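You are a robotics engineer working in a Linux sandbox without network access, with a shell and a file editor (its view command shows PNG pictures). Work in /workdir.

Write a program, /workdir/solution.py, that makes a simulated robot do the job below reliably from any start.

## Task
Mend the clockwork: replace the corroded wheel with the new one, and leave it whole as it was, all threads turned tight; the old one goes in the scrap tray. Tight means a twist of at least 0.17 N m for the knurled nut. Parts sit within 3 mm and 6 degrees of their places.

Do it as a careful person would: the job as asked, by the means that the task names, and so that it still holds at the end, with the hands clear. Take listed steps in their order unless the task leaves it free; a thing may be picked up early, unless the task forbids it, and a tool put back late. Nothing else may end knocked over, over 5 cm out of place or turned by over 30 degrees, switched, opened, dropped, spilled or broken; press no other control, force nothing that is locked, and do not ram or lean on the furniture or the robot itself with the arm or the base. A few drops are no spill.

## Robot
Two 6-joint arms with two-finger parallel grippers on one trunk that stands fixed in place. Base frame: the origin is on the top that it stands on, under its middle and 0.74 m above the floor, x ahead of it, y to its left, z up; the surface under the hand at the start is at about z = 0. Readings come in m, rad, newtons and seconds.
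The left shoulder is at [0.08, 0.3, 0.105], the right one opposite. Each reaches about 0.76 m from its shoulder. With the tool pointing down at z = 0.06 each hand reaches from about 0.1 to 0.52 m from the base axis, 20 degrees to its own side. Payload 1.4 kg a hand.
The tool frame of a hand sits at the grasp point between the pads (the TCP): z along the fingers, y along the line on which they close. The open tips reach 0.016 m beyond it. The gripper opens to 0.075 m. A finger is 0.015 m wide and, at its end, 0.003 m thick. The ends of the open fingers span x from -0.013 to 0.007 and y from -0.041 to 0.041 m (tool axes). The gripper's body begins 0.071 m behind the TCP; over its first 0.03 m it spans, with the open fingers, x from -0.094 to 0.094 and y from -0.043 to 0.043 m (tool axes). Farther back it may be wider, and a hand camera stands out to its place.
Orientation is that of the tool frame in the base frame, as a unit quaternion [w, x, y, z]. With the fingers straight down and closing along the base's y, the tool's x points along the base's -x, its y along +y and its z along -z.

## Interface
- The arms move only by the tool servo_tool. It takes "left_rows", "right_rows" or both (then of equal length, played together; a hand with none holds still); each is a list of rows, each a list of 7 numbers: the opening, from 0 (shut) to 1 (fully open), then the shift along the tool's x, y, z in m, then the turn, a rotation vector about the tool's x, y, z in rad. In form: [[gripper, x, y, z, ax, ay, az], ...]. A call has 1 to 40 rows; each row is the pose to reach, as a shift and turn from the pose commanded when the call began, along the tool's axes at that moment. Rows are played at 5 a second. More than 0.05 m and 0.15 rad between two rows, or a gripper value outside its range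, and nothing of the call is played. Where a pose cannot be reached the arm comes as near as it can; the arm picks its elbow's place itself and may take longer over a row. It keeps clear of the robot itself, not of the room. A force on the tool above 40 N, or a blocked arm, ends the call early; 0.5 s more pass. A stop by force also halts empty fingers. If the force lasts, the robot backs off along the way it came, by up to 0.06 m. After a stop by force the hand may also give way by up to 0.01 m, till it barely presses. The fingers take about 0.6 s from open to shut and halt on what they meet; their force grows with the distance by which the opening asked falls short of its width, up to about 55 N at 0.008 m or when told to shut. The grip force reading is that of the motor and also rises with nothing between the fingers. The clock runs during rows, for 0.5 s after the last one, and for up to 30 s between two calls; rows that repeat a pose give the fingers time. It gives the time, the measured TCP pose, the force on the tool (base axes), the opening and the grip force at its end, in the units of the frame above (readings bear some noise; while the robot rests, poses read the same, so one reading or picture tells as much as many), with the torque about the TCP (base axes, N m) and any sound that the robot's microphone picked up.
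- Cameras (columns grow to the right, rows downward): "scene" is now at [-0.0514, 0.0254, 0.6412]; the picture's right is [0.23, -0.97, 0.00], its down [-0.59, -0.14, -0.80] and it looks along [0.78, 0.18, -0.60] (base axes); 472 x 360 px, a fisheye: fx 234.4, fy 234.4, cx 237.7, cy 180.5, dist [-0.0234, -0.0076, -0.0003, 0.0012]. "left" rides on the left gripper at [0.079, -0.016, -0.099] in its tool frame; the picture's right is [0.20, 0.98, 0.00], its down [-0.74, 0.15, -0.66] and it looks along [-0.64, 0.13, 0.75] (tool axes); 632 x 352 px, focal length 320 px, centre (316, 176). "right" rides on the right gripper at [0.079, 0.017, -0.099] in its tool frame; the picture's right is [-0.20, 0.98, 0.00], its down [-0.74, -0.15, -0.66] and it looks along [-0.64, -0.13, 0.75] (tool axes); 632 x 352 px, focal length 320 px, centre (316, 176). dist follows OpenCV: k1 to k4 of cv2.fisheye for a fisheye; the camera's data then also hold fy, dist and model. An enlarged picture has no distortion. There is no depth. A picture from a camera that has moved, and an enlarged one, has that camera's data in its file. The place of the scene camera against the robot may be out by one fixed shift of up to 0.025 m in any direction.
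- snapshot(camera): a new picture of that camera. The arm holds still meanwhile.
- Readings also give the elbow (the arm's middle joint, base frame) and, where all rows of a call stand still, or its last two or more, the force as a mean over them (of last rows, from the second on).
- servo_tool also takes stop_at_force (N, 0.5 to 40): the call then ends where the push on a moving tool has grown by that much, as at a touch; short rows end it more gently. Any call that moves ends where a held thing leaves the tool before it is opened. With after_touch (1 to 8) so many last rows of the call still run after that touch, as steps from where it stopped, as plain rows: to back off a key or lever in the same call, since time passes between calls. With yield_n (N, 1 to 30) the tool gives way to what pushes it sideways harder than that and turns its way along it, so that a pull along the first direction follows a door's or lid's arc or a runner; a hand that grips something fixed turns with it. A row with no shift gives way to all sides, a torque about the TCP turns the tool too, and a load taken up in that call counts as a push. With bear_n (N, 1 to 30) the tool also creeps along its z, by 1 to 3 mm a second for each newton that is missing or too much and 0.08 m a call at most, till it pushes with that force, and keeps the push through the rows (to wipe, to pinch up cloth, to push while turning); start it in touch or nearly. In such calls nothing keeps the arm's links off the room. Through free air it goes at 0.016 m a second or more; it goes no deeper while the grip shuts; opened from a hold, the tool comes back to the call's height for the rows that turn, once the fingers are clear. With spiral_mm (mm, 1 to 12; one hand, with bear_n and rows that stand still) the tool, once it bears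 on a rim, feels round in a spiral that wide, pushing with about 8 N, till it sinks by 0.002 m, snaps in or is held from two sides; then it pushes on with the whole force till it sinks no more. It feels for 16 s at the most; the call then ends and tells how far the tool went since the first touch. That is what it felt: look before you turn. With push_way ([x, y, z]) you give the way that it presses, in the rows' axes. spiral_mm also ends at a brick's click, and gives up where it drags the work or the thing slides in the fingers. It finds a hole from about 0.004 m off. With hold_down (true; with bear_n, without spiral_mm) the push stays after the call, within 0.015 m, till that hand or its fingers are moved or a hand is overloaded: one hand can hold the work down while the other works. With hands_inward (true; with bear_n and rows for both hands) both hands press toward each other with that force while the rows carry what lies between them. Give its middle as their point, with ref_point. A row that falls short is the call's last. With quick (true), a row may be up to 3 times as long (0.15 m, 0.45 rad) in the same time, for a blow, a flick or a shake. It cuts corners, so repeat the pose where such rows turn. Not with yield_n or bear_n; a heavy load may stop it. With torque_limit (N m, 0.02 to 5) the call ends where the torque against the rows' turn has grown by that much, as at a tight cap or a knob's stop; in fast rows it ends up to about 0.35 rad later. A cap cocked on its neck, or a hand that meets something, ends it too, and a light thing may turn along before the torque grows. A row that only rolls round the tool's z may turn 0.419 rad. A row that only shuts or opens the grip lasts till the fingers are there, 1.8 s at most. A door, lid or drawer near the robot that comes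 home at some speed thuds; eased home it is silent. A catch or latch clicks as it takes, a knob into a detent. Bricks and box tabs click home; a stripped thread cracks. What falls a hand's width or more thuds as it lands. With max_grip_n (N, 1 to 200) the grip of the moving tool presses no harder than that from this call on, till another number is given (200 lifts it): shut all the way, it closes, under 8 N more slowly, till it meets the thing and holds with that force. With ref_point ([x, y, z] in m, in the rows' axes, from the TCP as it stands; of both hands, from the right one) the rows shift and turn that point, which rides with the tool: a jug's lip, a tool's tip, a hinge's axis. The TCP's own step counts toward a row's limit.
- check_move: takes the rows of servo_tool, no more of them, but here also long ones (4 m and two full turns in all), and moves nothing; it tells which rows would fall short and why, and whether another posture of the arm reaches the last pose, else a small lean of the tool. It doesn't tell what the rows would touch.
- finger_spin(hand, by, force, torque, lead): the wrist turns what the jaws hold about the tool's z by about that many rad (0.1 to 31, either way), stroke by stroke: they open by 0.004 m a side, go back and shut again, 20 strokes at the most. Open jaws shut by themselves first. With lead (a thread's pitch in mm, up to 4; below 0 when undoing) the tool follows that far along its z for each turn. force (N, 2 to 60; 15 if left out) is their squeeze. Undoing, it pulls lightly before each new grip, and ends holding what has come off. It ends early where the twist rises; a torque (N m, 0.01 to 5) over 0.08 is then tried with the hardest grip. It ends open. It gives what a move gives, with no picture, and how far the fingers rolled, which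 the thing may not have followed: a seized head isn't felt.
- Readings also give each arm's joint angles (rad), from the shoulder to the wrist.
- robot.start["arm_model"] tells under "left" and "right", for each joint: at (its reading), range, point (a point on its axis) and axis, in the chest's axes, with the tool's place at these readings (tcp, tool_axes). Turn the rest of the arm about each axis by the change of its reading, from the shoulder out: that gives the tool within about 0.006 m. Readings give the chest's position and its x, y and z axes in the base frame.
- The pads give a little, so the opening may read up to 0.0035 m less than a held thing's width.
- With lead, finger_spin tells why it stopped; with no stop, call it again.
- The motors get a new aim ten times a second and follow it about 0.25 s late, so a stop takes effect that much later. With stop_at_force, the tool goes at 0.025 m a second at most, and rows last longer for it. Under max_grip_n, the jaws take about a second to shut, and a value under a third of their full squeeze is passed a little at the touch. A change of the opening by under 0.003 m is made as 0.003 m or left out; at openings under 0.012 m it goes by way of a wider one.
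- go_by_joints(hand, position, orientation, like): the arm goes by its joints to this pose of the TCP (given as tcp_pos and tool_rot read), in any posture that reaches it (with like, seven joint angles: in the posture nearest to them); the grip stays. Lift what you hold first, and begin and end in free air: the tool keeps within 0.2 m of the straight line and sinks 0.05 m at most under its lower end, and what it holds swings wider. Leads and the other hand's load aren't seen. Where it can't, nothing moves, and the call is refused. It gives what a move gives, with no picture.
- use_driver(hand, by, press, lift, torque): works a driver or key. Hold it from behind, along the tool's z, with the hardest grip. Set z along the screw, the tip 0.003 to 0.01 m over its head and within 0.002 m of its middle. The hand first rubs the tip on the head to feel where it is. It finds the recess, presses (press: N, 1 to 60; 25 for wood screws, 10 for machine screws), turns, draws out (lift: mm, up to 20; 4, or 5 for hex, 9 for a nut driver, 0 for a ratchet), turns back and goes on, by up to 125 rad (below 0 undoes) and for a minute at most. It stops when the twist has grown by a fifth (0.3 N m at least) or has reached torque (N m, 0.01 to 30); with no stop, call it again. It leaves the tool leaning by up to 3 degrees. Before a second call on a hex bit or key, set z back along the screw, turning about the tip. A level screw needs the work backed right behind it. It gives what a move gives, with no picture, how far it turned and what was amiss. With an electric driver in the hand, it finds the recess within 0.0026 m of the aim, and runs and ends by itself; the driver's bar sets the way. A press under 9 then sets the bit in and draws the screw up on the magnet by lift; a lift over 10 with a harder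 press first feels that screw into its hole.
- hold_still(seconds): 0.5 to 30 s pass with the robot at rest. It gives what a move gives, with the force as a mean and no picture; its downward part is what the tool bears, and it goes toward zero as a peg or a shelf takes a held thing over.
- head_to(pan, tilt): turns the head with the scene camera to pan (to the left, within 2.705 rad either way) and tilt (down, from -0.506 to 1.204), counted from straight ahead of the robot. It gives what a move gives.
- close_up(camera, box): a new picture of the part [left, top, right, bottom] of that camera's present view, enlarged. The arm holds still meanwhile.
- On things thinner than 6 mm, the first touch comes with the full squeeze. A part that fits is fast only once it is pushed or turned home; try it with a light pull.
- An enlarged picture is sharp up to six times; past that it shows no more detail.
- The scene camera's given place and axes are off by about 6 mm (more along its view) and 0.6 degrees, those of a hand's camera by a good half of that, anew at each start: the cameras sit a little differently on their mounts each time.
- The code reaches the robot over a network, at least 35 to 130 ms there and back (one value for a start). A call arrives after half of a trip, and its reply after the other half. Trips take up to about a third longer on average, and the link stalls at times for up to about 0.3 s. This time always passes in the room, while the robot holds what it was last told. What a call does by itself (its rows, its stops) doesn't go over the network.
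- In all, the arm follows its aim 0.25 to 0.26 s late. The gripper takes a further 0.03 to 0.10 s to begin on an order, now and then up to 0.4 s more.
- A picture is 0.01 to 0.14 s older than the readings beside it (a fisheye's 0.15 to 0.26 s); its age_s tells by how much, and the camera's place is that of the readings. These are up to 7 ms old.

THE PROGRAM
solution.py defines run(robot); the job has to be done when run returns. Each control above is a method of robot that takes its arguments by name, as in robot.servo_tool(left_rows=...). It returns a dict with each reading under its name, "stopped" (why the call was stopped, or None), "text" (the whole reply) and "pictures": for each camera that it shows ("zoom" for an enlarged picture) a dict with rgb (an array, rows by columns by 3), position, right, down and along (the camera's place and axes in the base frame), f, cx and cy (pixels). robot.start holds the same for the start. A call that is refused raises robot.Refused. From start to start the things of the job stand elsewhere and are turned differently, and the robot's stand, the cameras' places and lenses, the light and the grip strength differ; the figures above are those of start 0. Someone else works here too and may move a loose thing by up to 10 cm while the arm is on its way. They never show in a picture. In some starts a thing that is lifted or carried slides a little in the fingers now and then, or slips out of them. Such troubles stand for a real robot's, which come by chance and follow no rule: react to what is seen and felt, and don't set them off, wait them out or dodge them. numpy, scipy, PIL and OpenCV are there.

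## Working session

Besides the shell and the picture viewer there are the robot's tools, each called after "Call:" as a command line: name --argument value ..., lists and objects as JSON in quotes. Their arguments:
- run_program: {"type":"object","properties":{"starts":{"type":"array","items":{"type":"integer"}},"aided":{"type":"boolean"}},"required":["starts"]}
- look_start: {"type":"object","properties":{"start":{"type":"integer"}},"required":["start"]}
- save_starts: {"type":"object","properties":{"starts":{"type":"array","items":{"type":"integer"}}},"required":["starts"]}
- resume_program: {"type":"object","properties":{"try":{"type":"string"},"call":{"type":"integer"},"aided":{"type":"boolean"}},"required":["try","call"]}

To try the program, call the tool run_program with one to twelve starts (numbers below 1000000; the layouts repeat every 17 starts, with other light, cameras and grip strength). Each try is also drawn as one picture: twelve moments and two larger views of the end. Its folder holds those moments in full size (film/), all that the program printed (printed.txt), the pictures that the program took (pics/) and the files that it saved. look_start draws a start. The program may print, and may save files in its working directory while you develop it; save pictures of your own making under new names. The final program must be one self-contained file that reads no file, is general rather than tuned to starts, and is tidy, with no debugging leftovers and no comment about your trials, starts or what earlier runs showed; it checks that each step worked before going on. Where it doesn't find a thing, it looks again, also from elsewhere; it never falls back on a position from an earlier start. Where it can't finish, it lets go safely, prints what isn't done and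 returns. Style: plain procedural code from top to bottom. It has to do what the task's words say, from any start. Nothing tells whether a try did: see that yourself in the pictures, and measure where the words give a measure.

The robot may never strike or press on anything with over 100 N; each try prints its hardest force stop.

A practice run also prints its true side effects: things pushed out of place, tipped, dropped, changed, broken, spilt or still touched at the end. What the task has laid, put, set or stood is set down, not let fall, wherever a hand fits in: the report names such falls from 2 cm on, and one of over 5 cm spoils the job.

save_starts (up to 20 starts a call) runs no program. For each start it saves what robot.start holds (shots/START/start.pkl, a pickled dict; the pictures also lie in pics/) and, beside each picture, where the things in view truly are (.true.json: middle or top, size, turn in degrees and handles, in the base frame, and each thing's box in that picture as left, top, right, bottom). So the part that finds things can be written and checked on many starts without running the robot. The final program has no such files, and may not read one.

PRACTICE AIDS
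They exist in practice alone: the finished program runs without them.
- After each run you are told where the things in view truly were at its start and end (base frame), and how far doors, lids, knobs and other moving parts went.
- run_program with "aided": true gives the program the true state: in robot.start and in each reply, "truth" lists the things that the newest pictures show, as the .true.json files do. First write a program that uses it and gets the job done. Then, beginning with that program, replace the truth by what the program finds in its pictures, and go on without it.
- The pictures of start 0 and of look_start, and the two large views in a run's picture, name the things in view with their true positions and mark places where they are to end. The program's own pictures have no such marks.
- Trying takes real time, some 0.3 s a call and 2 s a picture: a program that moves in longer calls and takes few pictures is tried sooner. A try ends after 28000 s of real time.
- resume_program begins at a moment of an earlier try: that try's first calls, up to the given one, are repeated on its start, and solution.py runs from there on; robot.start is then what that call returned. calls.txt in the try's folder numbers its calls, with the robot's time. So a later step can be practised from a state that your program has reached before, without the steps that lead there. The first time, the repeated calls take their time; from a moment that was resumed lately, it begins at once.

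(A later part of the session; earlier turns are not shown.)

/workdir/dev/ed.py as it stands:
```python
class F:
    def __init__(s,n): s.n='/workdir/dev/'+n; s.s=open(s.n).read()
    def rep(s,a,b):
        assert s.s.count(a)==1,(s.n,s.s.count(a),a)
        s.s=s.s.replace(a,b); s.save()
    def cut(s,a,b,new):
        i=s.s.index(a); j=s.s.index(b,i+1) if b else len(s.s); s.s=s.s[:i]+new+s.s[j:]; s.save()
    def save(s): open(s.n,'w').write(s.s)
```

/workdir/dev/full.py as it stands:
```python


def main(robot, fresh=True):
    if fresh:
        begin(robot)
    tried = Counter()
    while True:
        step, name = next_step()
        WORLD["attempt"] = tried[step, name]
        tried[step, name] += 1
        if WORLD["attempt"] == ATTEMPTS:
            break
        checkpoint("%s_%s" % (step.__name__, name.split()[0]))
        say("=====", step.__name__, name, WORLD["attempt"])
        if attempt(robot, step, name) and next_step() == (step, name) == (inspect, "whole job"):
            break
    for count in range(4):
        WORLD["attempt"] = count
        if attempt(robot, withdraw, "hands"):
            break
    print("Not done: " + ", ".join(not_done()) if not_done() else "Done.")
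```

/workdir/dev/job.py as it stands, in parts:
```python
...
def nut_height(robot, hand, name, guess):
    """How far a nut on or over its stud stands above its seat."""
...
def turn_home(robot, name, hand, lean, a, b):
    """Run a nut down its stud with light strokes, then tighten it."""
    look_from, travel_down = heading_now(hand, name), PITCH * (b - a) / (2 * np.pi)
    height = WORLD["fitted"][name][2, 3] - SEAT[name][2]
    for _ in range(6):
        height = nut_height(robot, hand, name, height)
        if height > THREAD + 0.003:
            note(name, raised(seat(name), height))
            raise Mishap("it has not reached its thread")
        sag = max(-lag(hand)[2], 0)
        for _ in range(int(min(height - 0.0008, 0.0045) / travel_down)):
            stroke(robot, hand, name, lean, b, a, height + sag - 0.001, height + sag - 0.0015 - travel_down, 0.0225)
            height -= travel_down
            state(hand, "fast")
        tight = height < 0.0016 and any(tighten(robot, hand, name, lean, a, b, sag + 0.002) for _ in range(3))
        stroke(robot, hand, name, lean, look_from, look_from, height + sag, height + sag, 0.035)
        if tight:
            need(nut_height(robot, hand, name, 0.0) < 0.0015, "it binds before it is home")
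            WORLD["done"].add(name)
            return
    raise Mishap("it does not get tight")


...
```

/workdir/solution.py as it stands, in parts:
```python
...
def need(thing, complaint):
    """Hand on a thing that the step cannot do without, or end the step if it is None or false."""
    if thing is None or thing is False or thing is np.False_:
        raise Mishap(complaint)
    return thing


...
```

```bash
cd /workdir/dev && python3 - <<'EOF'
from ed import F
f=F('job.py')
f.rep('need(nut_height(robot, hand, name, 0.0) < 0.0015,','need(nut_height(robot, hand, name, 0.0) < 0.002,')
EOF
cat inj.py; ./mkf; cp ../solution.py ../final_041.py; cat inj.py full.py > e15.py; ./mk e15.py
```

```text
_play = play
INJ = {"plan": None, "rng": None}


def play(robot, hand, poses, grips=None, **options):
    if INJ["rng"] is None and WORLD.get("stand") is not None:
        rng = INJ["rng"] = np.random.default_rng(int(abs(WORLD["stand"][1, 3]) * 1e7))
        carries = [(n, ph) for n in STACK[2:] for ph in (0, 1)] + [("old wheel", 0), ("new wheel", 1), ("bridge", 0), ("bridge", 1)]
        INJ["plan"] = {carries[k]: rng.choice(["swing", "swing", "swing", "any"]) for k in rng.choice(len(carries), 3, replace=False)}
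    name = WORLD["held"].get(hand, (None,))[0]
    key = name, int("old wheel" in WORLD["done"])
    if name and key in INJ["plan"] and len(poses) >= 3 and grips is None and (options.get("quick") or INJ["plan"][key] == "any" and INJ["rng"].random() < 0.4):
        k = int(INJ["rng"].integers(1, len(poses)))
        del INJ["plan"][key]
        g = (SHAPE[name]["width"] + 0.008) / 0.075
        _play(robot, hand, poses[:k] + [poses[k]] * 3 + [poses[k]] * 2, [0.0] * k + [g] * 3 + [0.0] * 2, **options)
        print("INJ", name, true_tool(hand)[:3, 3].round(2)); say("INJECTED", name, true_tool(hand)[:3, 3])
        raise Mishap("x")
    return _play(robot, hand, poses, grips, **options)
unused functions set()
unknown names set()
unused constants set() lines 1996 longest 131
```

Call:
run_program --starts '[190,191,192,193,194,195,196,197,198,199]'

```text
start 190: the program ran to its end; ended at 858 s after 641 calls; force stops 0; side effects: none; picture: runs/042_start190/film.png
truly, at the start (base frame, m): movement stand middle [0.265, -0.02, 0.048], turned -122.0 degrees; spring barrel middle [0.297, 0.007, 0.043], turned -122.0 degrees; third wheel middle [0.258, -0.043, 0.059], turned -122.0 degrees; escape wheel middle [0.229, -0.06, 0.066], turned -122.0 degrees; new wheel middle [0.346, -0.207, 0.013], turned 60.0 degrees; dial bridge middle [0.265, -0.02, 0.09], turned -122.0 degrees; knurled nut middle [0.312, 0.054, 0.091], turned -122.0 degrees; knurled nut middle [0.218, -0.094, 0.091], turned -122.0 degrees; corroded wheel middle [0.26, -0.006, 0.052], turned -122.0 degrees; movement scrap top [0.395, 0.23, 0.004], turned -90.0 degrees; scrap tray middle [0.395, 0.23, 0.011], turned -90.0 degrees; dinner candle middle [0.4, 0.4, 0.038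], turned -90.0 degrees; peg board middle [0.28, -0.325, 0.012], turned -90.0 degrees; dinner candle middle [0.4, 0.46, 0.038], turned -90.0 degrees; short candle cup middle [0.29, 0.415, 0.018], turned -90.0 degrees; candle holder block middle [0.4, 0.46, 0.011], turned -90.0 degrees
truly, at the end (base frame, m): movement stand middle [0.265, -0.02, 0.048], turned -123.0 degrees; spring barrel middle [0.297, 0.007, 0.043], turned -123.0 degrees; third wheel middle [0.258, -0.043, 0.059], turned -143.0 degrees; escape wheel middle [0.229, -0.06, 0.066], turned -125.0 degrees; new wheel middle [0.26, -0.006, 0.052], turned 74.0 degrees; dial bridge middle [0.265, -0.02, 0.09], turned -122.0 degrees; knurled nut middle [0.313, 0.054, 0.091], turned 162.0 degrees; knurled nut middle [0.218, -0.094, 0.091], turned 84.0 degrees; corroded wheel middle [0.399, 0.235, 0.017], turned -70.0 degrees; movement scrap top [0.395, 0.23, 0.004], turned -90.0 degrees; eye hood middle [0.199, -0.56, 0.031], turned 0.0 degrees; drip pan middle [0.19, 0.411, 0.005], turned -90.0 degrees; lens board middle [0.3, -0.56, 0.037], turned 0.0 degrees; short candle cup middle [0.29, 0.49, 0.018], turned -90.0 degrees; short candle cup middle [0.29, 0.415, 0.018], turned -90.0 degrees; tall candle cup middle [0.29, 0.565, 0.023], turned -90.0 degrees
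INJ first nut [0.25 0.07 0.14]
first nut: x
INJ new wheel [ 0.33 -0.13  0.14]
new wheel: x
INJ bridge [0.23 0.08 0.15]
bridge: x
Done.

start 191: the program ran to its end; ended at 902 s after 684 calls; force stops 0; side effects: none; picture: runs/042_start191/film.png
truly, at the start (base frame, m): movement stand middle [0.328, 0.098, 0.048], turned -90.0 degrees; spring barrel middle [0.34, 0.138, 0.043], turned -90.0 degrees; third wheel middle [0.334, 0.075, 0.059], turned -90.0 degrees; escape wheel middle [0.319, 0.045, 0.066], turned -90.0 degrees; new wheel middle [0.11, -0.069, 0.013], turned -179.0 degrees; dial bridge middle [0.328, 0.098, 0.09], turned -90.0 degrees; knurled nut middle [0.328, 0.186, 0.091], turned -90.0 degrees; knurled nut middle [0.328, 0.01, 0.091], turned -90.0 degrees; corroded wheel middle [0.316, 0.107, 0.052], turned -90.0 degrees; movement scrap top [0.395, 0.43, 0.004], turned -90.0 degrees; card carrier middle [0.39, -0.36, 0.029], turned 0.0 degrees; lens board middle [0.3, -0.36, 0.037], turned 0.0 degrees; scrap tray middle [0.395, 0.43, 0.011], turned -90.0 degrees; eye hood middle [0.199, -0.36, 0.031], turned 0.0 degrees; peg board middle [0.28, -0.125, 0.012], turned -90.0 degrees; leaflet middle [0.591, 0.09, 0.133], turned -93.0 degrees
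truly, at the end (base frame, m): movement stand middle [0.328, 0.098, 0.048], turned -90.0 degrees; spring barrel middle [0.341, 0.138, 0.043], turned -90.0 degrees; third wheel middle [0.335, 0.075, 0.059], turned -85.0 degrees; escape wheel middle [0.319, 0.045, 0.066], turned 11.0 degrees; new wheel middle [0.317, 0.107, 0.052], turned -142.0 degrees; dial bridge middle [0.329, 0.097, 0.09], turned -90.0 degrees; knurled nut middle [0.329, 0.186, 0.091], turned 125.0 degrees; knurled nut middle [0.328, 0.01, 0.091], turned -86.0 degrees; corroded wheel middle [0.397, 0.438, 0.017], turned -15.0 degrees; movement scrap top [0.395, 0.43, 0.004], turned -90.0 degrees; dividing fin middle [0.19, -0.5, 0.03], turned -90.0 degrees; eye hood middle [0.199, -0.36, 0.031], turned 0.0 degrees; lens board middle [0.3, -0.36, 0.037], turned 0.0 degrees; scrap tray middle [0.395, 0.43, 0.011], turned -90.0 degrees; card carrier middle [0.39, -0.36, 0.029], turned 0.0 degrees; dinner candle middle [0.4, 0.6, 0.038], turned -90.0 degrees
INJ second nut [0.24 0.06 0.15]
second nut: x
INJ old wheel [0.38 0.22 0.14]
old wheel: x
second nut: the fingers do not get round it
INJ second nut [0.32 0.01 0.14]
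second nut: x
Done.

start 192: the program ran to its end; ended at 1244 s after 800 calls; force stops 0; side effects: none; picture: runs/042_start192/film.png
truly, at the start (base frame, m): movement stand middle [0.275, 0.239, 0.048], turned -112.0 degrees; spring barrel middle [0.301, 0.271, 0.043], turned -112.0 degrees; third wheel middle [0.272, 0.214, 0.059], turned -112.0 degrees; escape wheel middle [0.247, 0.193, 0.066], turned -112.0 degrees; new wheel middle [0.168, 0.002, 0.013], turned -52.0 degrees; dial bridge middle [0.275, 0.239, 0.09], turned -112.0 degrees; knurled nut middle [0.308, 0.32, 0.091], turned -112.0 degrees; knurled nut middle [0.242, 0.157, 0.091], turned -112.0 degrees; corroded wheel middle [0.267, 0.251, 0.052], turned -112.0 degrees; movement scrap top [0.445, 0.53, 0.004], turned -90.0 degrees; lens board middle [0.35, -0.26, 0.037], turned 0.0 degrees; card carrier middle [0.44, -0.26, 0.029], turned 0.0 degrees; eye hood middle [0.249, -0.26, 0.031], turned 0.0 degrees; scrap tray middle [0.445, 0.53, 0.011], turned -90.0 degrees; leaflet middle [0.643, 0.158, 0.133], turned -88.0 degrees; slide rail middle [0.48, -0.545, 0.011], turned -90.0 degrees
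truly, at the end (base frame, m): movement stand middle [0.276, 0.238, 0.048], turned -112.0 degrees; spring barrel middle [0.302, 0.271, 0.043], turned -112.0 degrees; third wheel middle [0.273, 0.214, 0.059], turned -110.0 degrees; escape wheel middle [0.248, 0.193, 0.066], turned -19.0 degrees; new wheel middle [0.268, 0.251, 0.052], turned 42.0 degrees; dial bridge middle [0.276, 0.239, 0.09], turned -112.0 degrees; knurled nut middle [0.309, 0.32, 0.091], turned 92.0 degrees; knurled nut middle [0.243, 0.157, 0.091], turned 46.0 degrees; corroded wheel middle [0.448, 0.537, 0.017], turned -4.0 degrees; movement scrap top [0.445, 0.53, 0.004], turned -90.0 degrees; dividing fin middle [0.24, -0.4, 0.03], turned -90.0 degrees; eye hood middle [0.249, -0.26, 0.031], turned 0.0 degrees; lens board middle [0.35, -0.26, 0.037], turned 0.0 degrees; scrap tray middle [0.445, 0.53, 0.011], turned -90.0 degrees; slide rail middle [0.48, -0.545, 0.011], turned -90.0 degrees; card carrier middle [0.44, -0.26, 0.029], turned 0.0 degrees
INJ second nut [0.32 0.14 0.15]
second nut: x
INJ old wheel [0.4  0.32 0.16]
old wheel: x
new wheel: the arm was stopped
INJ bridge [0.31 0.24 0.15]
bridge: x
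first nut: it is not where it was
Done.

start 193: the program ran to its end; ended at 2553 s after 1335 calls; force stops 0; side effects: none; picture: runs/042_start193/film.png
truly, at the start (base frame, m): movement stand middle [0.3, -0.017, 0.048], turned -82.0 degrees; spring barrel middle [0.307, 0.025, 0.043], turned -82.0 degrees; third wheel middle [0.31, -0.039, 0.059], turned -82.0 degrees; escape wheel middle [0.298, -0.071, 0.066], turned -82.0 degrees; new wheel middle [0.176, -0.239, 0.014], turned 113.0 degrees; dial bridge middle [0.3, -0.017, 0.09], turned -82.0 degrees; knurled nut middle [0.288, 0.071, 0.091], turned -82.0 degrees; knurled nut middle [0.312, -0.104, 0.091], turned -82.0 degrees; corroded wheel middle [0.287, -0.009, 0.052], turned -82.0 degrees; movement scrap top [0.445, 0.28, 0.004], turned -90.0 degrees; scrap tray middle [0.445, 0.28, 0.011], turned -90.0 degrees; peg board middle [0.291, -0.27, 0.012], turned -116.0 degrees; dinner candle middle [0.45, 0.45, 0.038], turned -90.0 degrees; short candle cup middle [0.34, 0.465, 0.018], turned -90.0 degrees; dinner candle middle [0.45, 0.51, 0.038], turned -90.0 degrees; lens board middle [0.35, -0.51, 0.037], turned 0.0 degrees
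truly, at the end (base frame, m): movement stand middle [0.301, -0.017, 0.048], turned -82.0 degrees; spring barrel middle [0.307, 0.025, 0.043], turned -82.0 degrees; third wheel middle [0.31, -0.039, 0.059], turned 124.0 degrees; escape wheel middle [0.299, -0.07, 0.066], turned -22.0 degrees; new wheel middle [0.287, -0.009, 0.052], turned 172.0 degrees; dial bridge middle [0.301, -0.017, 0.09], turned -82.0 degrees; knurled nut middle [0.288, 0.071, 0.091], turned -70.0 degrees; knurled nut middle [0.313, -0.104, 0.091], turned 125.0 degrees; corroded wheel middle [0.445, 0.286, 0.017], turned -32.0 degrees; movement scrap top [0.445, 0.28, 0.004], turned -90.0 degrees; eye hood middle [0.249, -0.51, 0.031], turned 0.0 degrees; drip pan middle [0.24, 0.461, 0.005], turned -90.0 degrees; dividing fin middle [0.24, -0.65, 0.03], turned -90.0 degrees; lens board middle [0.35, -0.51, 0.037], turned 0.0 degrees; short candle cup middle [0.34, 0.465, 0.018], turned -90.0 degrees; short candle cup middle [0.34, 0.54, 0.018], turned -90.0 degrees
INJ first nut [0.26 0.12 0.14]
first nut: x
INJ third wheel [ 0.24 -0.04  0.14]
third wheel: x
second nut: it is not where it was
INJ second nut [ 0.28 -0.12  0.14]
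second nut: x
second nut: it is nowhere to be seen
second nut: it is nowhere to be seen
second nut: it is not where it was
second nut: it is nowhere to be seen
second nut: it is nowhere to be seen
second nut: it is nowhere to be seen
second nut: something is in the way
Done.

start 194: the program ran to its end; ended at 879 s after 670 calls; force stops 0; side effects: none; picture: runs/042_start194/film.png
truly, at the start (base frame, m): movement stand middle [0.23, 0.073, 0.048], turned -108.0 degrees; spring barrel middle [0.253, 0.108, 0.043], turned -108.0 degrees; third wheel middle [0.229, 0.049, 0.059], turned -108.0 degrees; escape wheel middle [0.205, 0.025, 0.066], turned -108.0 degrees; new wheel middle [0.283, -0.309, 0.025], turned -169.0 degrees; dial bridge middle [0.23, 0.073, 0.09], turned -108.0 degrees; knurled nut middle [0.256, 0.157, 0.091], turned -108.0 degrees; knurled nut middle [0.203, -0.011, 0.091], turned -108.0 degrees; corroded wheel middle [0.221, 0.085, 0.052], turned -108.0 degrees; movement scrap top [0.445, 0.28, 0.004], turned -90.0 degrees; scrap tray middle [0.445, 0.28, 0.011], turned -90.0 degrees; peg board middle [0.277, -0.276, 0.012], turned -120.0 degrees; dinner candle middle [0.45, 0.45, 0.038], turned -90.0 degrees; short candle cup middle [0.34, 0.465, 0.018], turned -90.0 degrees; dinner candle middle [0.45, 0.51, 0.038], turned -90.0 degrees; lens board middle [0.35, -0.51, 0.037], turned 0.0 degrees
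truly, at the end (base frame, m): movement stand middle [0.23, 0.073, 0.048], turned -108.0 degrees; spring barrel middle [0.253, 0.108, 0.043], turned -108.0 degrees; third wheel middle [0.229, 0.048, 0.059], turned -101.0 degrees; escape wheel middle [0.205, 0.025, 0.066], turned -86.0 degrees; new wheel middle [0.221, 0.086, 0.052], turned -167.0 degrees; dial bridge middle [0.23, 0.074, 0.09], turned -108.0 degrees; knurled nut middle [0.256, 0.157, 0.091], turned 101.0 degrees; knurled nut middle [0.203, -0.011, 0.091], turned 98.0 degrees; corroded wheel middle [0.447, 0.282, 0.017], turned -25.0 degrees; movement scrap top [0.445, 0.28, 0.004], turned -90.0 degrees; eye hood middle [0.249, -0.51, 0.031], turned 0.0 degrees; drip pan middle [0.24, 0.461, 0.005], turned -90.0 degrees; drip pan middle [0.24, 0.543, 0.005], turned -90.0 degrees; dividing fin middle [0.24, -0.65, 0.03], turned -90.0 degrees; short candle cup middle [0.34, 0.465, 0.018], turned -90.0 degrees; short candle cup middle [0.34, 0.54, 0.018], turned -90.0 degrees
INJ bridge [0.29 0.36 0.14]
bridge: x
INJ old wheel [0.39 0.15 0.15]
old wheel: x
Done.

start 195: the program ran to its end; ended at 1119 s after 808 calls; force stops 0; side effects: none; picture: runs/042_start195/film.png
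truly, at the start (base frame, m): movement stand middle [0.251, -0.053, 0.048], turned -8.0 degrees; spring barrel middle [0.212, -0.036, 0.043], turned -8.0 degrees; new wheel middle [0.302, -0.279, 0.013], turned 131.0 degrees; dial bridge middle [0.251, -0.053, 0.09], turned -8.0 degrees; knurled nut middle [0.163, -0.041, 0.091], turned -8.0 degrees; knurled nut middle [0.338, -0.065, 0.091], turned -8.0 degrees; corroded wheel middle [0.24, -0.064, 0.052], turned -8.0 degrees; movement scrap top [0.445, 0.18, 0.004], turned -90.0 degrees; dinner candle middle [0.45, 0.35, 0.038], turned -90.0 degrees; short candle cup middle [0.34, 0.365, 0.018], turned -90.0 degrees; dinner candle middle [0.45, 0.41, 0.038], turned -90.0 degrees; candle holder block middle [0.45, 0.41, 0.011], turned -90.0 degrees; scrap tray middle [0.445, 0.18, 0.011], turned -90.0 degrees; peg board middle [0.33, -0.375, 0.012], turned -90.0 degrees; short candle cup middle [0.34, 0.44, 0.018], turned -90.0 degrees; dinner candle middle [0.45, 0.47, 0.038], turned -90.0 degrees
truly, at the end (base frame, m): movement stand middle [0.251, -0.053, 0.048], turned -8.0 degrees; spring barrel middle [0.213, -0.035, 0.043], turned -8.0 degrees; third wheel middle [0.275, -0.049, 0.059], turned -38.0 degrees; escape wheel middle [0.302, -0.069, 0.066], turned 93.0 degrees; new wheel middle [0.24, -0.063, 0.052], turned 176.0 degrees; dial bridge middle [0.25, -0.053, 0.09], turned -8.0 degrees; knurled nut middle [0.163, -0.041, 0.091], turned 145.0 degrees; knurled nut middle [0.338, -0.064, 0.091], turned -150.0 degrees; corroded wheel middle [0.443, 0.179, 0.017], turned 41.0 degrees; movement scrap top [0.445, 0.18, 0.004], turned -90.0 degrees; drip pan middle [0.24, 0.443, 0.005], turned -90.0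 degrees; drip pan middle [0.24, 0.525, 0.005], turned -90.0 degrees; eye hood middle [0.249, -0.61, 0.031], turned 0.0 degrees; drip pan middle [0.24, 0.361, 0.005], turned -90.0 degrees; tall candle cup middle [0.34, 0.515, 0.023], turned -90.0 degrees; short candle cup middle [0.34, 0.44, 0.018], turned -90.0 degrees
second nut: the arm was stopped
INJ bridge [0.22 0.08 0.15]
bridge: x
INJ first nut [ 0.14 -0.05  0.14]
first nut: x
first nut: the fingers do not get round it
Done.

start 196: the program ran to its end; ended at 1497 s after 1033 calls; force stops 0; side effects: none; picture: runs/042_start196/film.png
truly, at the start (base frame, m): movement stand middle [0.286, 0.308, 0.048], turned -94.0 degrees; spring barrel middle [0.301, 0.347, 0.043], turned -94.0 degrees; escape wheel middle [0.274, 0.256, 0.066], turned -94.0 degrees; new wheel middle [0.258, -0.007, 0.014], turned 112.0 degrees; dial bridge middle [0.286, 0.308, 0.09], turned -94.0 degrees; knurled nut middle [0.28, 0.221, 0.091], turned -94.0 degrees; corroded wheel middle [0.275, 0.318, 0.052], turned -94.0 degrees; movement scrap top [0.445, 0.53, 0.004], turned -90.0 degrees; lens board middle [0.35, -0.26, 0.037], turned 0.0 degrees; card carrier middle [0.44, -0.26, 0.029], turned 0.0 degrees; eye hood middle [0.249, -0.26, 0.031], turned 0.0 degrees; dividing fin middle [0.24, -0.4, 0.03], turned -90.0 degrees; leaflet middle [0.61, 0.164, 0.133], turned -90.0 degrees; scrap tray middle [0.445, 0.53, 0.011], turned -90.0 degrees; slide rail middle [0.48, -0.545, 0.011], turned -90.0 degrees; peg board middle [0.222, 0.037, 0.012], turned -55.0 degrees
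truly, at the end (base frame, m): movement stand middle [0.286, 0.308, 0.048], turned -94.0 degrees; spring barrel middle [0.301, 0.347, 0.043], turned -94.0 degrees; third wheel middle [0.291, 0.285, 0.059], turned -92.0 degrees; escape wheel middle [0.274, 0.256, 0.066], turned 75.0 degrees; new wheel middle [0.275, 0.318, 0.052], turned -53.0 degrees; dial bridge middle [0.286, 0.309, 0.09], turned -93.0 degrees; knurled nut middle [0.292, 0.396, 0.091], turned -175.0 degrees; knurled nut middle [0.281, 0.221, 0.091], turned 103.0 degrees; corroded wheel middle [0.448, 0.537, 0.017], turned -28.0 degrees; movement scrap top [0.445, 0.53, 0.004], turned -90.0 degrees; dividing fin middle [0.24, -0.4, 0.03], turned -90.0 degrees; eye hood middle [0.249, -0.26, 0.031], turned 0.0 degrees; lens board middle [0.35, -0.26, 0.037], turned 0.0 degrees; scrap tray middle [0.445, 0.53, 0.011], turned -90.0 degrees; slide rail middle [0.48, -0.545, 0.011], turned -90.0 degrees; dinner candle middle [0.45, 0.7, 0.038], turned -90.0 degrees
INJ first nut [0.29 0.46 0.14]
first nut: x
INJ new wheel [0.29 0.3  0.15]
new wheel: x
new wheel: the arm was stopped
INJ escape wheel [0.32 0.33 0.15]
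escape wheel: x
escape wheel: it is not where it was
escape wheel: the fingers do not get round it
escape wheel: it is nowhere to be seen
escape wheel: no hand can bring it there
Done.

start 197: the program did not end by itself; ended at 555 s after 471 calls; force stops 0; side effects: none; picture: runs/042_start197/film.png
truly, at the start (base frame, m): movement stand middle [0.265, 0.042, 0.048], turned -51.0 degrees; spring barrel middle [0.249, 0.081, 0.043], turned -51.0 degrees; escape wheel middle [0.291, -0.005, 0.066], turned -51.0 degrees; new wheel middle [0.243, -0.364, 0.013], turned 160.0 degrees; dial bridge middle [0.265, 0.042, 0.09], turned -51.0 degrees; knurled nut middle [0.209, 0.11, 0.091], turned -51.0 degrees; knurled nut middle [0.32, -0.026, 0.091], turned -51.0 degrees; corroded wheel middle [0.25, 0.041, 0.052], turned -51.0 degrees; movement scrap top [0.445, 0.28, 0.004], turned -90.0 degrees; scrap tray middle [0.445, 0.28, 0.011], turned -90.0 degrees; peg board middle [0.33, -0.275, 0.012], turned -90.0 degrees; dinner candle middle [0.45, 0.45, 0.038], turned -90.0 degrees; short candle cup middle [0.34, 0.465, 0.018], turned -90.0 degrees; dinner candle middle [0.45, 0.51, 0.038], turned -90.0 degrees; lens board middle [0.35, -0.51, 0.037], turned 0.0 degrees; card carrier middle [0.44, -0.51, 0.029], turned 0.0 degrees
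truly, at the end (base frame, m): movement stand middle [0.265, 0.042, 0.048], turned -51.0 degrees; spring barrel middle [0.249, 0.081, 0.043], turned -51.0 degrees; third wheel middle [0.285, 0.027, 0.059], turned -27.0 degrees; escape wheel middle [0.292, -0.005, 0.066], turned -22.0 degrees; new wheel middle [0.25, 0.042, 0.052], turned -122.0 degrees; dial bridge middle [0.171, -0.038, 0.008], turned -82.0 degrees; knurled nut middle [0.322, 0.181, 0.007], turned -149.0 degrees; knurled nut middle [0.316, -0.137, 0.007], turned 174.0 degrees; corroded wheel middle [0.449, 0.285, 0.017], turned -2.0 degrees; movement scrap top [0.445, 0.28, 0.004], turned -90.0 degrees; drip pan middle [0.24, 0.461, 0.005], turned -90.0 degrees; drip pan middle [0.24, 0.543, 0.005], turned -90.0 degrees; short candle cup middle [0.34, 0.465, 0.018], turned -90.0 degrees; short candle cup middle [0.34, 0.54, 0.018], turned -90.0 degrees; peg board middle [0.33, -0.275, 0.012], turned -90.0 degrees; dinner candle middle [0.45, 0.51, 0.038], turned -90.0 degrees
INJ escape wheel [ 0.36 -0.18  0.14]
escape wheel: x
third wheel: it is not where it was
INJ escape wheel [ 0.34 -0.1   0.14]
escape wheel: x
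INJ bridge [0.27 0.04 0.14]
bridge: x
bridge: the arm was stopped

start 198: the program ran to its end; ended at 3531 s after 1769 calls; force stops 0; side effects: none; picture: runs/042_start198/film.png
truly, at the start (base frame, m): movement stand middle [0.263, 0.078, 0.048], turned -147.0 degrees; third wheel middle [0.247, 0.06, 0.059], turned -147.0 degrees; escape wheel middle [0.213, 0.057, 0.066], turned -147.0 degrees; new wheel middle [0.134, -0.148, 0.013], turned -175.0 degrees; dial bridge middle [0.263, 0.078, 0.09], turned -147.0 degrees; knurled nut middle [0.337, 0.125, 0.091], turned -147.0 degrees; knurled nut middle [0.189, 0.031, 0.091], turned -147.0 degrees; corroded wheel middle [0.264, 0.093, 0.052], turned -147.0 degrees; movement scrap top [0.341, 0.293, 0.004], turned -7.0 degrees; lens board middle [0.35, -0.36, 0.037], turned 0.0 degrees; scrap tray middle [0.341, 0.293, 0.011], turned -7.0 degrees; card carrier middle [0.44, -0.36, 0.029], turned 0.0 degrees; eye hood middle [0.249, -0.36, 0.031], turned 0.0 degrees; leaflet middle [0.556, 0.155, 0.133], turned -86.0 degrees; peg board middle [0.277, -0.135, 0.012], turned -114.0 degrees; dinner candle middle [0.45, 0.6, 0.038], turned -90.0 degrees
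truly, at the end (base frame, m): movement stand middle [0.263, 0.078, 0.048], turned -147.0 degrees; spring barrel middle [0.303, 0.089, 0.043], turned -147.0 degrees; third wheel middle [0.246, 0.06, 0.059], turned -161.0 degrees; escape wheel middle [0.213, 0.057, 0.066], turned -114.0 degrees; new wheel middle [0.264, 0.092, 0.052], turned -151.0 degrees; dial bridge middle [0.263, 0.077, 0.09], turned -148.0 degrees; knurled nut middle [0.241, 0.195, 0.007], turned 173.0 degrees; corroded wheel middle [0.342, 0.297, 0.017], turned -103.0 degrees; movement scrap top [0.341, 0.293, 0.004], turned -7.0 degrees; dividing fin middle [0.24, -0.5, 0.03], turned -90.0 degrees; eye hood middle [0.249, -0.36, 0.031], turned 0.0 degrees; lens board middle [0.35, -0.36, 0.037], turned 0.0 degrees; scrap tray middle [0.341, 0.293, 0.011], turned -7.0 degrees; dinner candle middle [0.45, 0.6, 0.038], turned -90.0 degrees; card carrier middle [0.44, -0.36, 0.029], turned 0.0 degrees; dinner candle middle [0.45, 0.66, 0.038], turned -90.0 degrees
INJ third wheel [0.27 0.11 0.14]
third wheel: x
escape wheel: it is not where it was
INJ bridge [0.35 0.47 0.04]
bridge: x
INJ first nut [0.36 0.21 0.14]
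first nut: x
first nut: it is nowhere to be seen
first nut: it is nowhere to be seen
first nut: it is nowhere to be seen
first nut: it is nowhere to be seen
first nut: it is nowhere to be seen
first nut: it is nowhere to be seen
first nut: it is nowhere to be seen
first nut: it is nowhere to be seen
first nut: it is nowhere to be seen
first nut: it is nowhere to be seen
first nut: it is nowhere to be seen
first nut: it is not where it was
Not done: first nut, second nut

start 199: the program ran to its end; ended at 1019 s after 760 calls; force stops 0; side effects: none; picture: runs/042_start199/film.png
truly, at the start (base frame, m): movement stand middle [0.278, -0.018, 0.048], turned -81.0 degrees; spring barrel middle [0.284, 0.024, 0.043], turned -81.0 degrees; third wheel middle [0.287, -0.04, 0.059], turned -81.0 degrees; escape wheel middle [0.276, -0.072, 0.066], turned -81.0 degrees; new wheel middle [0.372, -0.224, 0.014], turned -46.0 degrees; dial bridge middle [0.278, -0.017, 0.09], turned -81.0 degrees; knurled nut middle [0.265, 0.07, 0.091], turned -81.0 degrees; knurled nut middle [0.291, -0.105, 0.091], turned -81.0 degrees; corroded wheel middle [0.264, -0.01, 0.052], turned -81.0 degrees; movement scrap top [0.445, 0.28, 0.004], turned -90.0 degrees; scrap tray middle [0.445, 0.28, 0.011], turned -90.0 degrees; peg board middle [0.343, -0.286, 0.012], turned -86.0 degrees; dinner candle middle [0.45, 0.45, 0.038], turned -90.0 degrees; short candle cup middle [0.34, 0.465, 0.018], turned -90.0 degrees; dinner candle middle [0.45, 0.51, 0.038], turned -90.0 degrees; lens board middle [0.35, -0.51, 0.037], turned 0.0 degrees
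truly, at the end (base frame, m): movement stand middle [0.278, -0.018, 0.048], turned -81.0 degrees; spring barrel middle [0.284, 0.024, 0.043], turned -81.0 degrees; third wheel middle [0.287, -0.04, 0.059], turned -101.0 degrees; escape wheel middle [0.277, -0.072, 0.066], turned -65.0 degrees; new wheel middle [0.264, -0.01, 0.052], turned -6.0 degrees; dial bridge middle [0.277, -0.017, 0.09], turned -81.0 degrees; knurled nut middle [0.265, 0.069, 0.091], turned -134.0 degrees; knurled nut middle [0.291, -0.105, 0.091], turned -27.0 degrees; corroded wheel middle [0.444, 0.282, 0.017], turned 66.0 degrees; movement scrap top [0.445, 0.28, 0.004], turned -90.0 degrees; eye hood middle [0.249, -0.51, 0.031], turned 0.0 degrees; drip pan middle [0.24, 0.461, 0.005], turned -90.0 degrees; drip pan middle [0.24, 0.543, 0.005], turned -90.0 degrees; dividing fin middle [0.24, -0.65, 0.03], turned -90.0 degrees; lens board middle [0.35, -0.51, 0.037], turned 0.0 degrees; short candle cup middle [0.34, 0.465, 0.018], turned -90.0 degrees
second nut: the arm was stopped
INJ first nut [0.25 0.11 0.14]
first nut: x
INJ old wheel [0.38 0.13 0.15]
old wheel: x
INJ second nut [ 0.28 -0.13  0.14]
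second nut: x
Done.
```

```bash
cd /workdir/runs; ls -la --time-style=full-iso 042_start197 | grep -v " v[0-9]\|ck_" ; tail -20 042_start197/printed.txt; tail -25 042_start197/trace.txt | cut -c1-330; tail -5 042_start197/calls.txt | cut -c1-300; ls -la --time-style=full-iso 042_start*/trace.txt
```

```text
total 320740
drwxr-xr-x   4 agent agent   12288 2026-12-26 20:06:21.678995546 +0000 .
drwxr-xr-x 190 agent agent    4096 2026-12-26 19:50:10.107039178 +0000 ..
-rw-r--r--   1 agent agent   10269 1970-01-01 00:00:00.000000000 +0000 calls.txt
drwxr-xr-x   2 agent agent    4096 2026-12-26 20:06:21.330995562 +0000 film
-rw-r--r--   1 agent agent 1409824 1970-01-01 00:00:00.000000000 +0000 film.png
drwxr-xr-x   2 agent agent   20480 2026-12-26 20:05:59.110996560 +0000 pics
-rw-r--r--   1 agent agent     208 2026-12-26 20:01:02.411009884 +0000 printed.txt
-rw-r--r--   1 agent agent   98186 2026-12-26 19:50:09.459039208 +0000 solution.py
-rw-r--r--   1 agent agent   25717 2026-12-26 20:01:23.495008937 +0000 trace.txt
INJ escape wheel [ 0.36 -0.18  0.14]
escape wheel: x
third wheel: it is not where it was
INJ escape wheel [ 0.34 -0.1   0.14]
escape wheel: x
INJ bridge [0.27 0.04 0.14]
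bridge: x
bridge: the arm was stopped
[437 502s] audit third wheel 0.57 201
[437 502s] audit new wheel 0.60 211
[437 502s] search bridge last [0.2662 0.0393 0.1399] suspects [[0.266, 0.052], [0.319, 0.033], [0.178, -0.031], [0.358, -0.009], [0.153, 0.023], [0.186, -0.087], [0.23, 0.095], [0.286, 0.105], [0.193, 0.618], [0.263, 0.606], [0.129, 0.66], [0.351, 0.66], [0.151, 0.58]]
[438 502s] check_move every row is in reach
[440 511s] v138 id 0.58 bridge left s 0.71 n 161 d [ 8.2  5.6 14.7] [-4.9  3.8 -1.2]
[440 511s] found bridge [ 0.1737 -0.028   0.0164 -2.4565  1.8266 -0.0713] stand [ 0.2684  0.0428  0.      0.      0.     -0.8973] tray [0.4538 0.2808]
[440 511s] ===== put_back bridge 1
[441 511s] check_move every row is in reach
[441 511s] take bridge left [-0.002  -0.      0.0045  0.      0.      2.8798] aside -0.31
[443 527s] v139 bridge  s 0.84 n 152 d [5.2 0.1 1. ] [-5.3  1.8  0. ]
[445 529s] v140 bridge  s 0.82 n 158 d [ 0.4  2.  -1.6] [-0.  -1.  -0.2]
[447 530s] v141 bridge  s 0.80 n 157 d [-1.1  0.7  0.3] [-0.4 -0.4  0.1]
[449 532s] v142 bridge  s 0.77 n 160 d [ 1.6  0.7 -0.2] [0.2 0.6 0. ]
[453 536s] shut on bridge left stand-frame [  -1.2 -122.4   20.8] lag [0.3 1.7 0.6] tilt [-0.4 -0. ] q6 -0.22 M [ 0.02 -0.02 -0.01] w 0.0524
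[455 537s] v143 bridge  s 0.82 n 137 d [ 1.4  0.4 -0.4] [-0.2  0.2 -0.1]
[456 539s] STOPPED servo_tool stopped in row 3 (left hand): the held thing left the tool; the commanded pose is now the measured one
[456 539s] servo_tool stopped in row 3 (left hand): the held thing left the tool; the commanded pose is now the measured one
[456 539s] MISHAP bridge the arm was stopped
[459 546s] ===== search bridge 1
[468 547s] v144 head stand  s 0.65 n 1083 d [1.2 1.3 0.9] [   0.5   -0.1 -179.6]
[468 547s] audit escape wheel 0.74 183
[468 547s] audit third wheel 0.57 201
[468 547s] audit new wheel 0.61 211
[468 547s] search bridge last [ 0.1713 -0.032   0.1407] suspects [[0.266, 0.052], [0.319, 0.031], [0.178, -0.036], [0.359, -0.009], [0.177, -0.092], [0.162, 0.03], [0.23, 0.095], [0.286, 0.105], [0.19, 0.618], [0.266, 0.606], [0.135, 0.639], [0.35, 0.66]]
[469 547s] check_move every row is in reach
467 547.5 s close_up
468 548.4 s close_up
469 551.3 s check_move
470 554.9 s servo_tool
471 555.0 s close_up
-rw-r--r-- 1 agent agent 35907 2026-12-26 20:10:55.846983234 +0000 042_start190/trace.txt
-rw-r--r-- 1 agent agent 37464 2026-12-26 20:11:23.754981980 +0000 042_start191/trace.txt
-rw-r--r-- 1 agent agent 45721 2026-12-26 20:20:06.666958497 +0000 042_start192/trace.txt
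-rw-r--r-- 1 agent agent 65308 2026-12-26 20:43:40.950894983 +0000 042_start193/trace.txt
-rw-r--r-- 1 agent agent 38357 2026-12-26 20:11:38.194981332 +0000 042_start194/trace.txt
-rw-r--r-- 1 agent agent 45357 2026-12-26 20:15:01.118972219 +0000 042_start195/trace.txt
-rw-r--r-- 1 agent agent 55540 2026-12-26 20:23:00.230950702 +0000 042_start196/trace.txt
-rw-r--r-- 1 agent agent 25717 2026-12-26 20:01:23.495008937 +0000 042_start197/trace.txt
-rw-r--r-- 1 agent agent 73968 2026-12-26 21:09:12.653372063 +0000 042_start198/trace.txt
-rw-r--r-- 1 agent agent 42292 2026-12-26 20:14:13.178974372 +0000 042_start199/trace.txt
```

```bash
cd /workdir/runs; grep -A14 "INJECTED first nut" 042_start198/trace.txt | cut -c1-420; grep -E "id [0-9.]+ first|found first" 042_start198/trace.txt | sort -k5 -r | head -8 | cut -c1-160; tail -12 042_start198/trace.txt | cut -c1-250
```

```text
[481 565s] INJECTED first nut [0.3555 0.2147 0.1432]
[481 565s] MISHAP first nut x
[484 569s] ===== search first nut 0
[493 570s] v160 head stand  s 0.67 n 816 d [0.9 0.4 0. ] [   0.6    0.8 -179.5]
[493 570s] audit bridge 0.83 194
[493 570s] audit escape wheel 0.58 92
[493 570s] audit third wheel 0.43 72
[493 570s] audit new wheel 0.49 83
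[493 570s] search first nut last [0.3555 0.2147 0.1432] suspects [[0.265, 0.66], [0.322, 0.66], [0.212, 0.61], [0.262, 0.569], [0.185, 0.66], [0.26, -0.54], [0.158, 0.582], [0.412, 0.143], [0.281, 0.118], [0.134, 0.633], [0.318, 0.596], [0.238, 0.05], [0.121, -0.54], [0.228, -0.494], [0.231, 0.521], [0.378, 0.658], [0.124, 0.377]]
[494 570s] check_move every row is in reach
[497 580s] check_move every row is in reach
[500 584s] check_move every row is in reach
[503 588s] check_move every row is in reach
[506 592s] check_move every row is in reach
[509 599s] v161 id 0.25 first nut left s 0.28 n 258 d [-0.   1.4  1.9] [-1.  -0.4  5.8]
[1762 3510s] found first nut [ 0.351   0.2388  0.0242 -0.3392  1.2923  2.1246] stand [ 0.2705  0.0916  0.     -0.     -0.     -2.5732] tray [0.3488 0.3093]
[862 1540s] v249 id 0.45 first nut left s 0.49 n 283 d [ 0.   1.4 20.2] [-2.7 -2.3 -7.7]
[1762 3510s] v446 id 0.44 first nut left s 0.71 n 270 d [-6.8  9.8  0.4] [-0.  -0.1 -0.3]
[753 1255s] v228 id 0.44 first nut left s 0.45 n 274 d [-3.   4.5 17.6] [ -56.5 -170.4    0.1]
[928 1708s] v258 id 0.36 first nut right s 0.72 n 240 d [-33.7  26.2  -1.1] [-1.3 -2.1  8.9]
[1663 3304s] v421 id 0.35 first nut left s 0.38 n 136 d [ 0.  -4.5  3.1] [-143.7   11.6    5.7]
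[642 991s] v200 id 0.34 first nut right s 0.68 n 254 d [ 3.1 -0.7  0.1] [  -1.1   -0.9 -135.3]
[1334 2603s] v349 id 0.34 first nut left s 0.43 n 274 d [-0.3 -0.7  2.6] [-3.1 -3.7  2.3]
[1750 3495s] check_move every row is in reach
[1753 3496s] check_move every row is in reach
[1757 3507s] check_move every row is in reach
[1760 3510s] v444 id 0.17 first nut left s 0.62 n 275 d [-10.2   5.6  17. ] [-177.9   23.9    2.3]
[1761 3510s] v445 id 0.05 first nut left s 0.63 n 271 d [-5.2 15.4 17.1] [-174.5   38.5    1.6]
[1762 3510s] v446 id 0.44 first nut left s 0.71 n 270 d [-6.8  9.8  0.4] [-0.  -0.1 -0.3]
[1762 3510s] found first nut [ 0.351   0.2388  0.0242 -0.3392  1.2923  2.1246] stand [ 0.2705  0.0916  0.     -0.     -0.     -2.5732] tray [0.3488 0.3093]
[1762 3510s] ===== put_back first nut 1
[1763 3510s] check_move every row is in reach
[1763 3510s] take first nut left [ 0.0047 -0.      0.0198 -1.2966 -2.2457  0.4011] aside 1.62
[1766 3524s] v447 first nut  s 0.36 n 266 d [ 2.  -9.7  3.3] [17.3 12.2  6.5]
[1766 3524s] MISHAP first nut it is not where it was
```

```bash
free -m; cat /sys/fs/cgroup/memory.max /sys/fs/cgroup/memory.events /sys/fs/cgroup/memory.peak 2>/dev/null; dmesg 2>/dev/null | tail -3; df -h /workdir | tail -1; cd /workdir/dev; cat fit.py; sed -n 95,197p vis.py
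```

```text
               total        used        free      shared  buff/cache   available
Mem:            3984         430        2576          13        1273        3554
Swap:              0           0           0
/dev/vda        252G   69G   14G  84% /


def spread(shift, turn):
    """Covariance of a pose from the standard deviations of its shift (m) and its turn (degrees)."""
    return np.diag(np.r_[np.ones(3) * shift, np.radians(np.ones(3) * turn)] ** 2)


def along_ray(T, shift, C):
    """The covariance C of the pose T in a camera's frame, widened by a shift along the line of sight."""
    ray = np.r_[unit(inv(T)[:3, 3]), 0, 0, 0]
    return C + shift ** 2 * np.outer(ray, ray)


def seen_edges(view, parts, T, others):
    """Visible edge points, in the frame T, of the parts (shape, pose in T); others (shape, pose) only hide."""
    eye = inv(T)[:3, 3]
    E = []
    for part, B in parts:
        e = outline(part, apply(inv(B), eye))
        E.append(np.c_[apply(B, e[:, :3]), e[:, 3:] @ B[:3, :3].T])
    E = np.vstack(E)
    blockers = [(part, T @ B, -0.0003) for part, B in parts] + [(part, B, 0.0005) for part, B in others]
    return E[in_sight(view, E, T, blockers)]


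def settle(view, E, T0, C, d, blurs):
    """Draw the edges E, at T0 twisted by d, onto the picture's edges. C is the prior covariance of d."""
    Ci = np.linalg.inv(C)
    for blur in blurs:
        T = T0 @ twist(d)
        Q, u, n = normals(view, E, T)
        offset, strength = edge_peaks(view, u, n, int(2.5 * blur + 2))
        g = view["f"] / Q[:, 2:] * np.c_[n, -(n * Q[:, :2]).sum(1, keepdims=True) / Q[:, 2:]] @ T0[:3, :3]
        J = np.c_[g, np.cross(E[:, :3] @ rot(d[3:]).T, g)]
        step = np.zeros(6)
        for _ in range(4):
            w = strength * np.exp(-0.5 * ((offset - (J @ step)[:, None]) / blur) ** 2)
            total = w.sum(1)
            y = (w * offset).sum(1) / (total + 1e-9)
            JW = J.T * (total / (total + 0.3) / (2 * blur) ** 2)
            H = JW @ J + Ci
            step = np.linalg.solve(H, JW @ y - Ci @ d)
        d = d + step
    hits = (strength * np.exp(-0.5 * ((offset - (J @ step)[:, None]) / max(blur, 1.0)) ** 2)).max(1)
    return d, np.linalg.inv(H), hits


def fit(view, parts, T0, C, others=(), tries=8, turns=(0.0,)):
    """Best pose in the camera's frame of a group of parts that is expected at T0 with covariance C. Its score is the
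    share of the edge points that the picture bears out, and even is that share in the weakest direction."""
    rng = np.random.default_rng(1)
    root = np.linalg.cholesky(C)
    fine = 1.0 if view["f"] < 700 else 1.5
    best = {"pose": T0, "cov": C, "score": 0.0, "even": 0.0, "count": 0, "merit": -np.inf}
    for turn in turns:
        Tk = T0 @ flat(0, 0, 0, turn)
        turned = np.kron(np.eye(2), rot((0, 0, -turn)))
        Ck = turned @ C @ turned.T
        E = seen_edges(view, parts, Tk, others)
        if len(E) < 12:
            continue
        u = pixels(view, apply(Tk, E[:, :3]))
        starts = [np.zeros(6)] + [turned @ root @ rng.normal(size=6) for _ in range(max(tries - 1, 6))]
        wander = np.mean([np.abs(pixels(view, apply(Tk @ twist(d), E[:, :3])) - u).mean() for d in starts[1:]])
        ladder = [b * fine for b in (8, 6, 4, 3, 2, 1.4) if b * fine < 1.5 * wander] + [fine]
        for k, d in enumerate(starts[:tries]):
            d = settle(view, E[::2] if len(E) > 200 else E, Tk, Ck, d, ladder[min(k % 3, len(ladder) - 1):])[0]
            E1 = seen_edges(view, parts, Tk @ twist(d), others)
            if len(E1) < 12:
                continue
            d, cov, hits = settle(view, E1, Tk, Ck, d, [fine, 0.7 * fine])
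            merit = hits.sum() / (len(hits) + 10) - 0.002 * d @ np.linalg.solve(Ck, d) - 0.03 * (turn == np.pi)
            if merit > best["merit"]:
                n = normals(view, E1, Tk @ twist(d))[2]
                even = np.linalg.eigvals(np.linalg.solve(n.T @ n + 2 * np.eye(2), n.T * hits @ n)).real.min()
                best = {"pose": Tk @ twist(d), "cov": cov, "score": hits.mean(), "even": even, "count": len(hits),
                        "merit": merit}
    return best

def outline(shape, eye):
    """Edge points with tangents of a shape, with the flanks of its cylinders as seen from eye."""
    E = [shape["edges"] if eye[2] > 0.01 else shape["under"]]
    for x, y, r, z0, z1, n in shape["cyls"]:
        d = eye[:2] - (x, y)
        if n:
            for s in (-1, 1):
                a = np.arctan2(d[1], d[0]) + s * np.arccos(min(1.0, r / np.hypot(*d)))
                q = (x + r * np.cos(a), y + r * np.sin(a))
                E.append(line((*q, z0), (*q, z1), n))
    return np.vstack(E)


def hidden(P, eye, shape, grow):
    """Which of the points P the solids of a shape, grown by that much, hide from eye."""
    D = eye - P
    D[np.abs(D) < 1e-9] = 1e-9
    out = np.zeros(len(P), bool)
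    for x, y, r, z0, z1, _ in shape["cyls"]:
        ta, tb = (z0 - grow - P[:, 2]) / D[:, 2], (z1 + grow - P[:, 2]) / D[:, 2]
        q = P[:, :2] - (x, y)
        a, b = (D[:, :2] ** 2).sum(1), (q * D[:, :2]).sum(1)
        disc = b * b - a * ((q * q).sum(1) - (r + grow) ** 2)
        w = np.sqrt(np.maximum(disc, 0))
        lo = np.maximum(np.maximum(np.minimum(ta, tb), (-b - w) / a), 0)
        hi = np.minimum(np.minimum(np.maximum(ta, tb), (-b + w) / a), 1)
        out |= (disc > 0) & (lo < hi)
    for hx, hy, z0, z1 in shape["boxes"]:
        ta = (np.array([-hx, -hy, z0]) - grow - P) / D
        tb = (np.array([hx, hy, z1]) + grow - P) / D
        out |= np.maximum(np.minimum(ta, tb).max(1), 0) < np.minimum(np.maximum(ta, tb).min(1), 1)
    return out


# ---------------------------------------------------------------- fitting outlines to a picture

def gradients(rgb, blur):
    img = cv2.GaussianBlur(np.log(rgb.astype(np.float32) + 40), (0, 0), blur)
    gx, gy = cv2.Sobel(img, cv2.CV_32F, 1, 0) / 8, cv2.Sobel(img, cv2.CV_32F, 0, 1) / 8
    return np.dstack([(gx * gx).sum(2), (gx * gy).sum(2), (gy * gy).sum(2)])


def view_of(pic):
    """A picture with its camera's pose and its colour gradients."""
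    grad = gradients(pic["rgb"], 1.0)
    R = Rotation.from_matrix(np.array([pic["right"], pic["down"], pic["along"]]).T).as_matrix()
    return {"rgb": pic["rgb"], "grad": grad, "f": pic["f"], "c": np.array([pic["cx"], pic["cy"]]) - 0.5,
            "grain": max(np.sqrt(np.percentile(grad[..., 0] + grad[..., 2], 40)), 0.003),
            "pose": frame(pic["position"], R), "free": np.ones(grad.shape[:2], np.uint8)}


def shrunk_view(view, scale):
    """A smaller view that keeps only the edges which were crisp, and so not those of shadows."""
    def shrink(image):
        return cv2.resize(image, None, fx=scale, fy=scale, interpolation=cv2.INTER_AREA)
    grad = gradients(shrink(view["rgb"]), 0.7)
    crisp = np.maximum(view["grad"][..., 0] + view["grad"][..., 2] - max(3 * view["grain"], 0.012) ** 2, 0) * view["free"]
    crisp = cv2.GaussianBlur(shrink(np.float32(crisp)), (0, 0), 0.7) * np.float32(2 / scale)
    return {"grad": grad * np.minimum(crisp / (grad[..., 0] + grad[..., 2] + 1e-9), 1)[..., None], "grain": 0.01,
            "f": view["f"] * scale, "c": (view["c"] + 0.5) * scale - 0.5, "free": shrink(view["free"])}


def pixels(view, Q):
    return Q[..., :2] / np.maximum(Q[..., 2:], 1e-3) * view["f"] + view["c"]


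def in_sight(view, E, T, blockers):
    """Mask of the edge points E (frame T in the camera) that lie in the picture and are not hidden."""
    Q = apply(T, E[:, :3])
    u = np.round(pixels(view, Q)).astype(int)
    h, w = view["free"].shape
    ok = (Q[:, 2] > 0.02) & (u[:, 0] > 2) & (u[:, 0] < w - 3) & (u[:, 1] > 2) & (u[:, 1] < h - 3)
    ok[ok] = view["free"][u[ok, 1], u[ok, 0]] > 0
    for shape, B, grow in blockers:
        Bi = inv(B)
        ok[ok] = ~hidden(apply(Bi, Q[ok]), Bi[:3, 3], shape, grow)
    return ok


def normals(view, E, T):
    """The edge points E at T: in the camera's frame, as pixels, and their normals in the picture."""
    Q = apply(T, E[:, :3])
    u = pixels(view, Q)
    t = unit(pixels(view, Q + 1e-4 * E[:, 3:] @ T[:3, :3].T) - u)
    return Q, u, np.c_[-t[:, 1], t[:, 0]]


def edge_peaks(view, u, n, reach):
    """Offsets and strengths of the picture's edges along the normals n through the pixels u."""
    s = np.arange(-reach - 1, reach + 2, dtype=np.float32)
    at = (u[:, None] + s[None, :, None] * n[:, None]).astype(np.float32)
    g = cv2.remap(view["grad"], at[..., 0], at[..., 1], cv2.INTER_LINEAR)
    free = cv2.remap(view["free"], at[..., 0], at[..., 1], cv2.INTER_NEAREST)
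    nx, ny = n[:, :1], n[:, 1:]
    across = np.maximum(g[..., 0] * nx * nx + 2 * g[..., 1] * nx * ny + g[..., 2] * ny * ny, 1e-12)
    aligned = np.clip((across / (g[..., 0] + g[..., 2] + 1e-12) - 0.7) / 0.2, 0, 1)
    m = np.sqrt(across)
    a, b, c = m[:, :-2], m[:, 1:-1], m[:, 2:]
    peak = (b > a) & (b >= c) & (free[:, 1:-1] > 0)
    offset = s[1:-1] + np.clip(0.5 * (a - c) / np.minimum(a - 2 * b + c, -1e-9), -0.5, 0.5)
    q = (b / (3 * view["grain"])) ** 3
    return offset, peak * aligned[:, 1:-1] * q / (1 + q)
```

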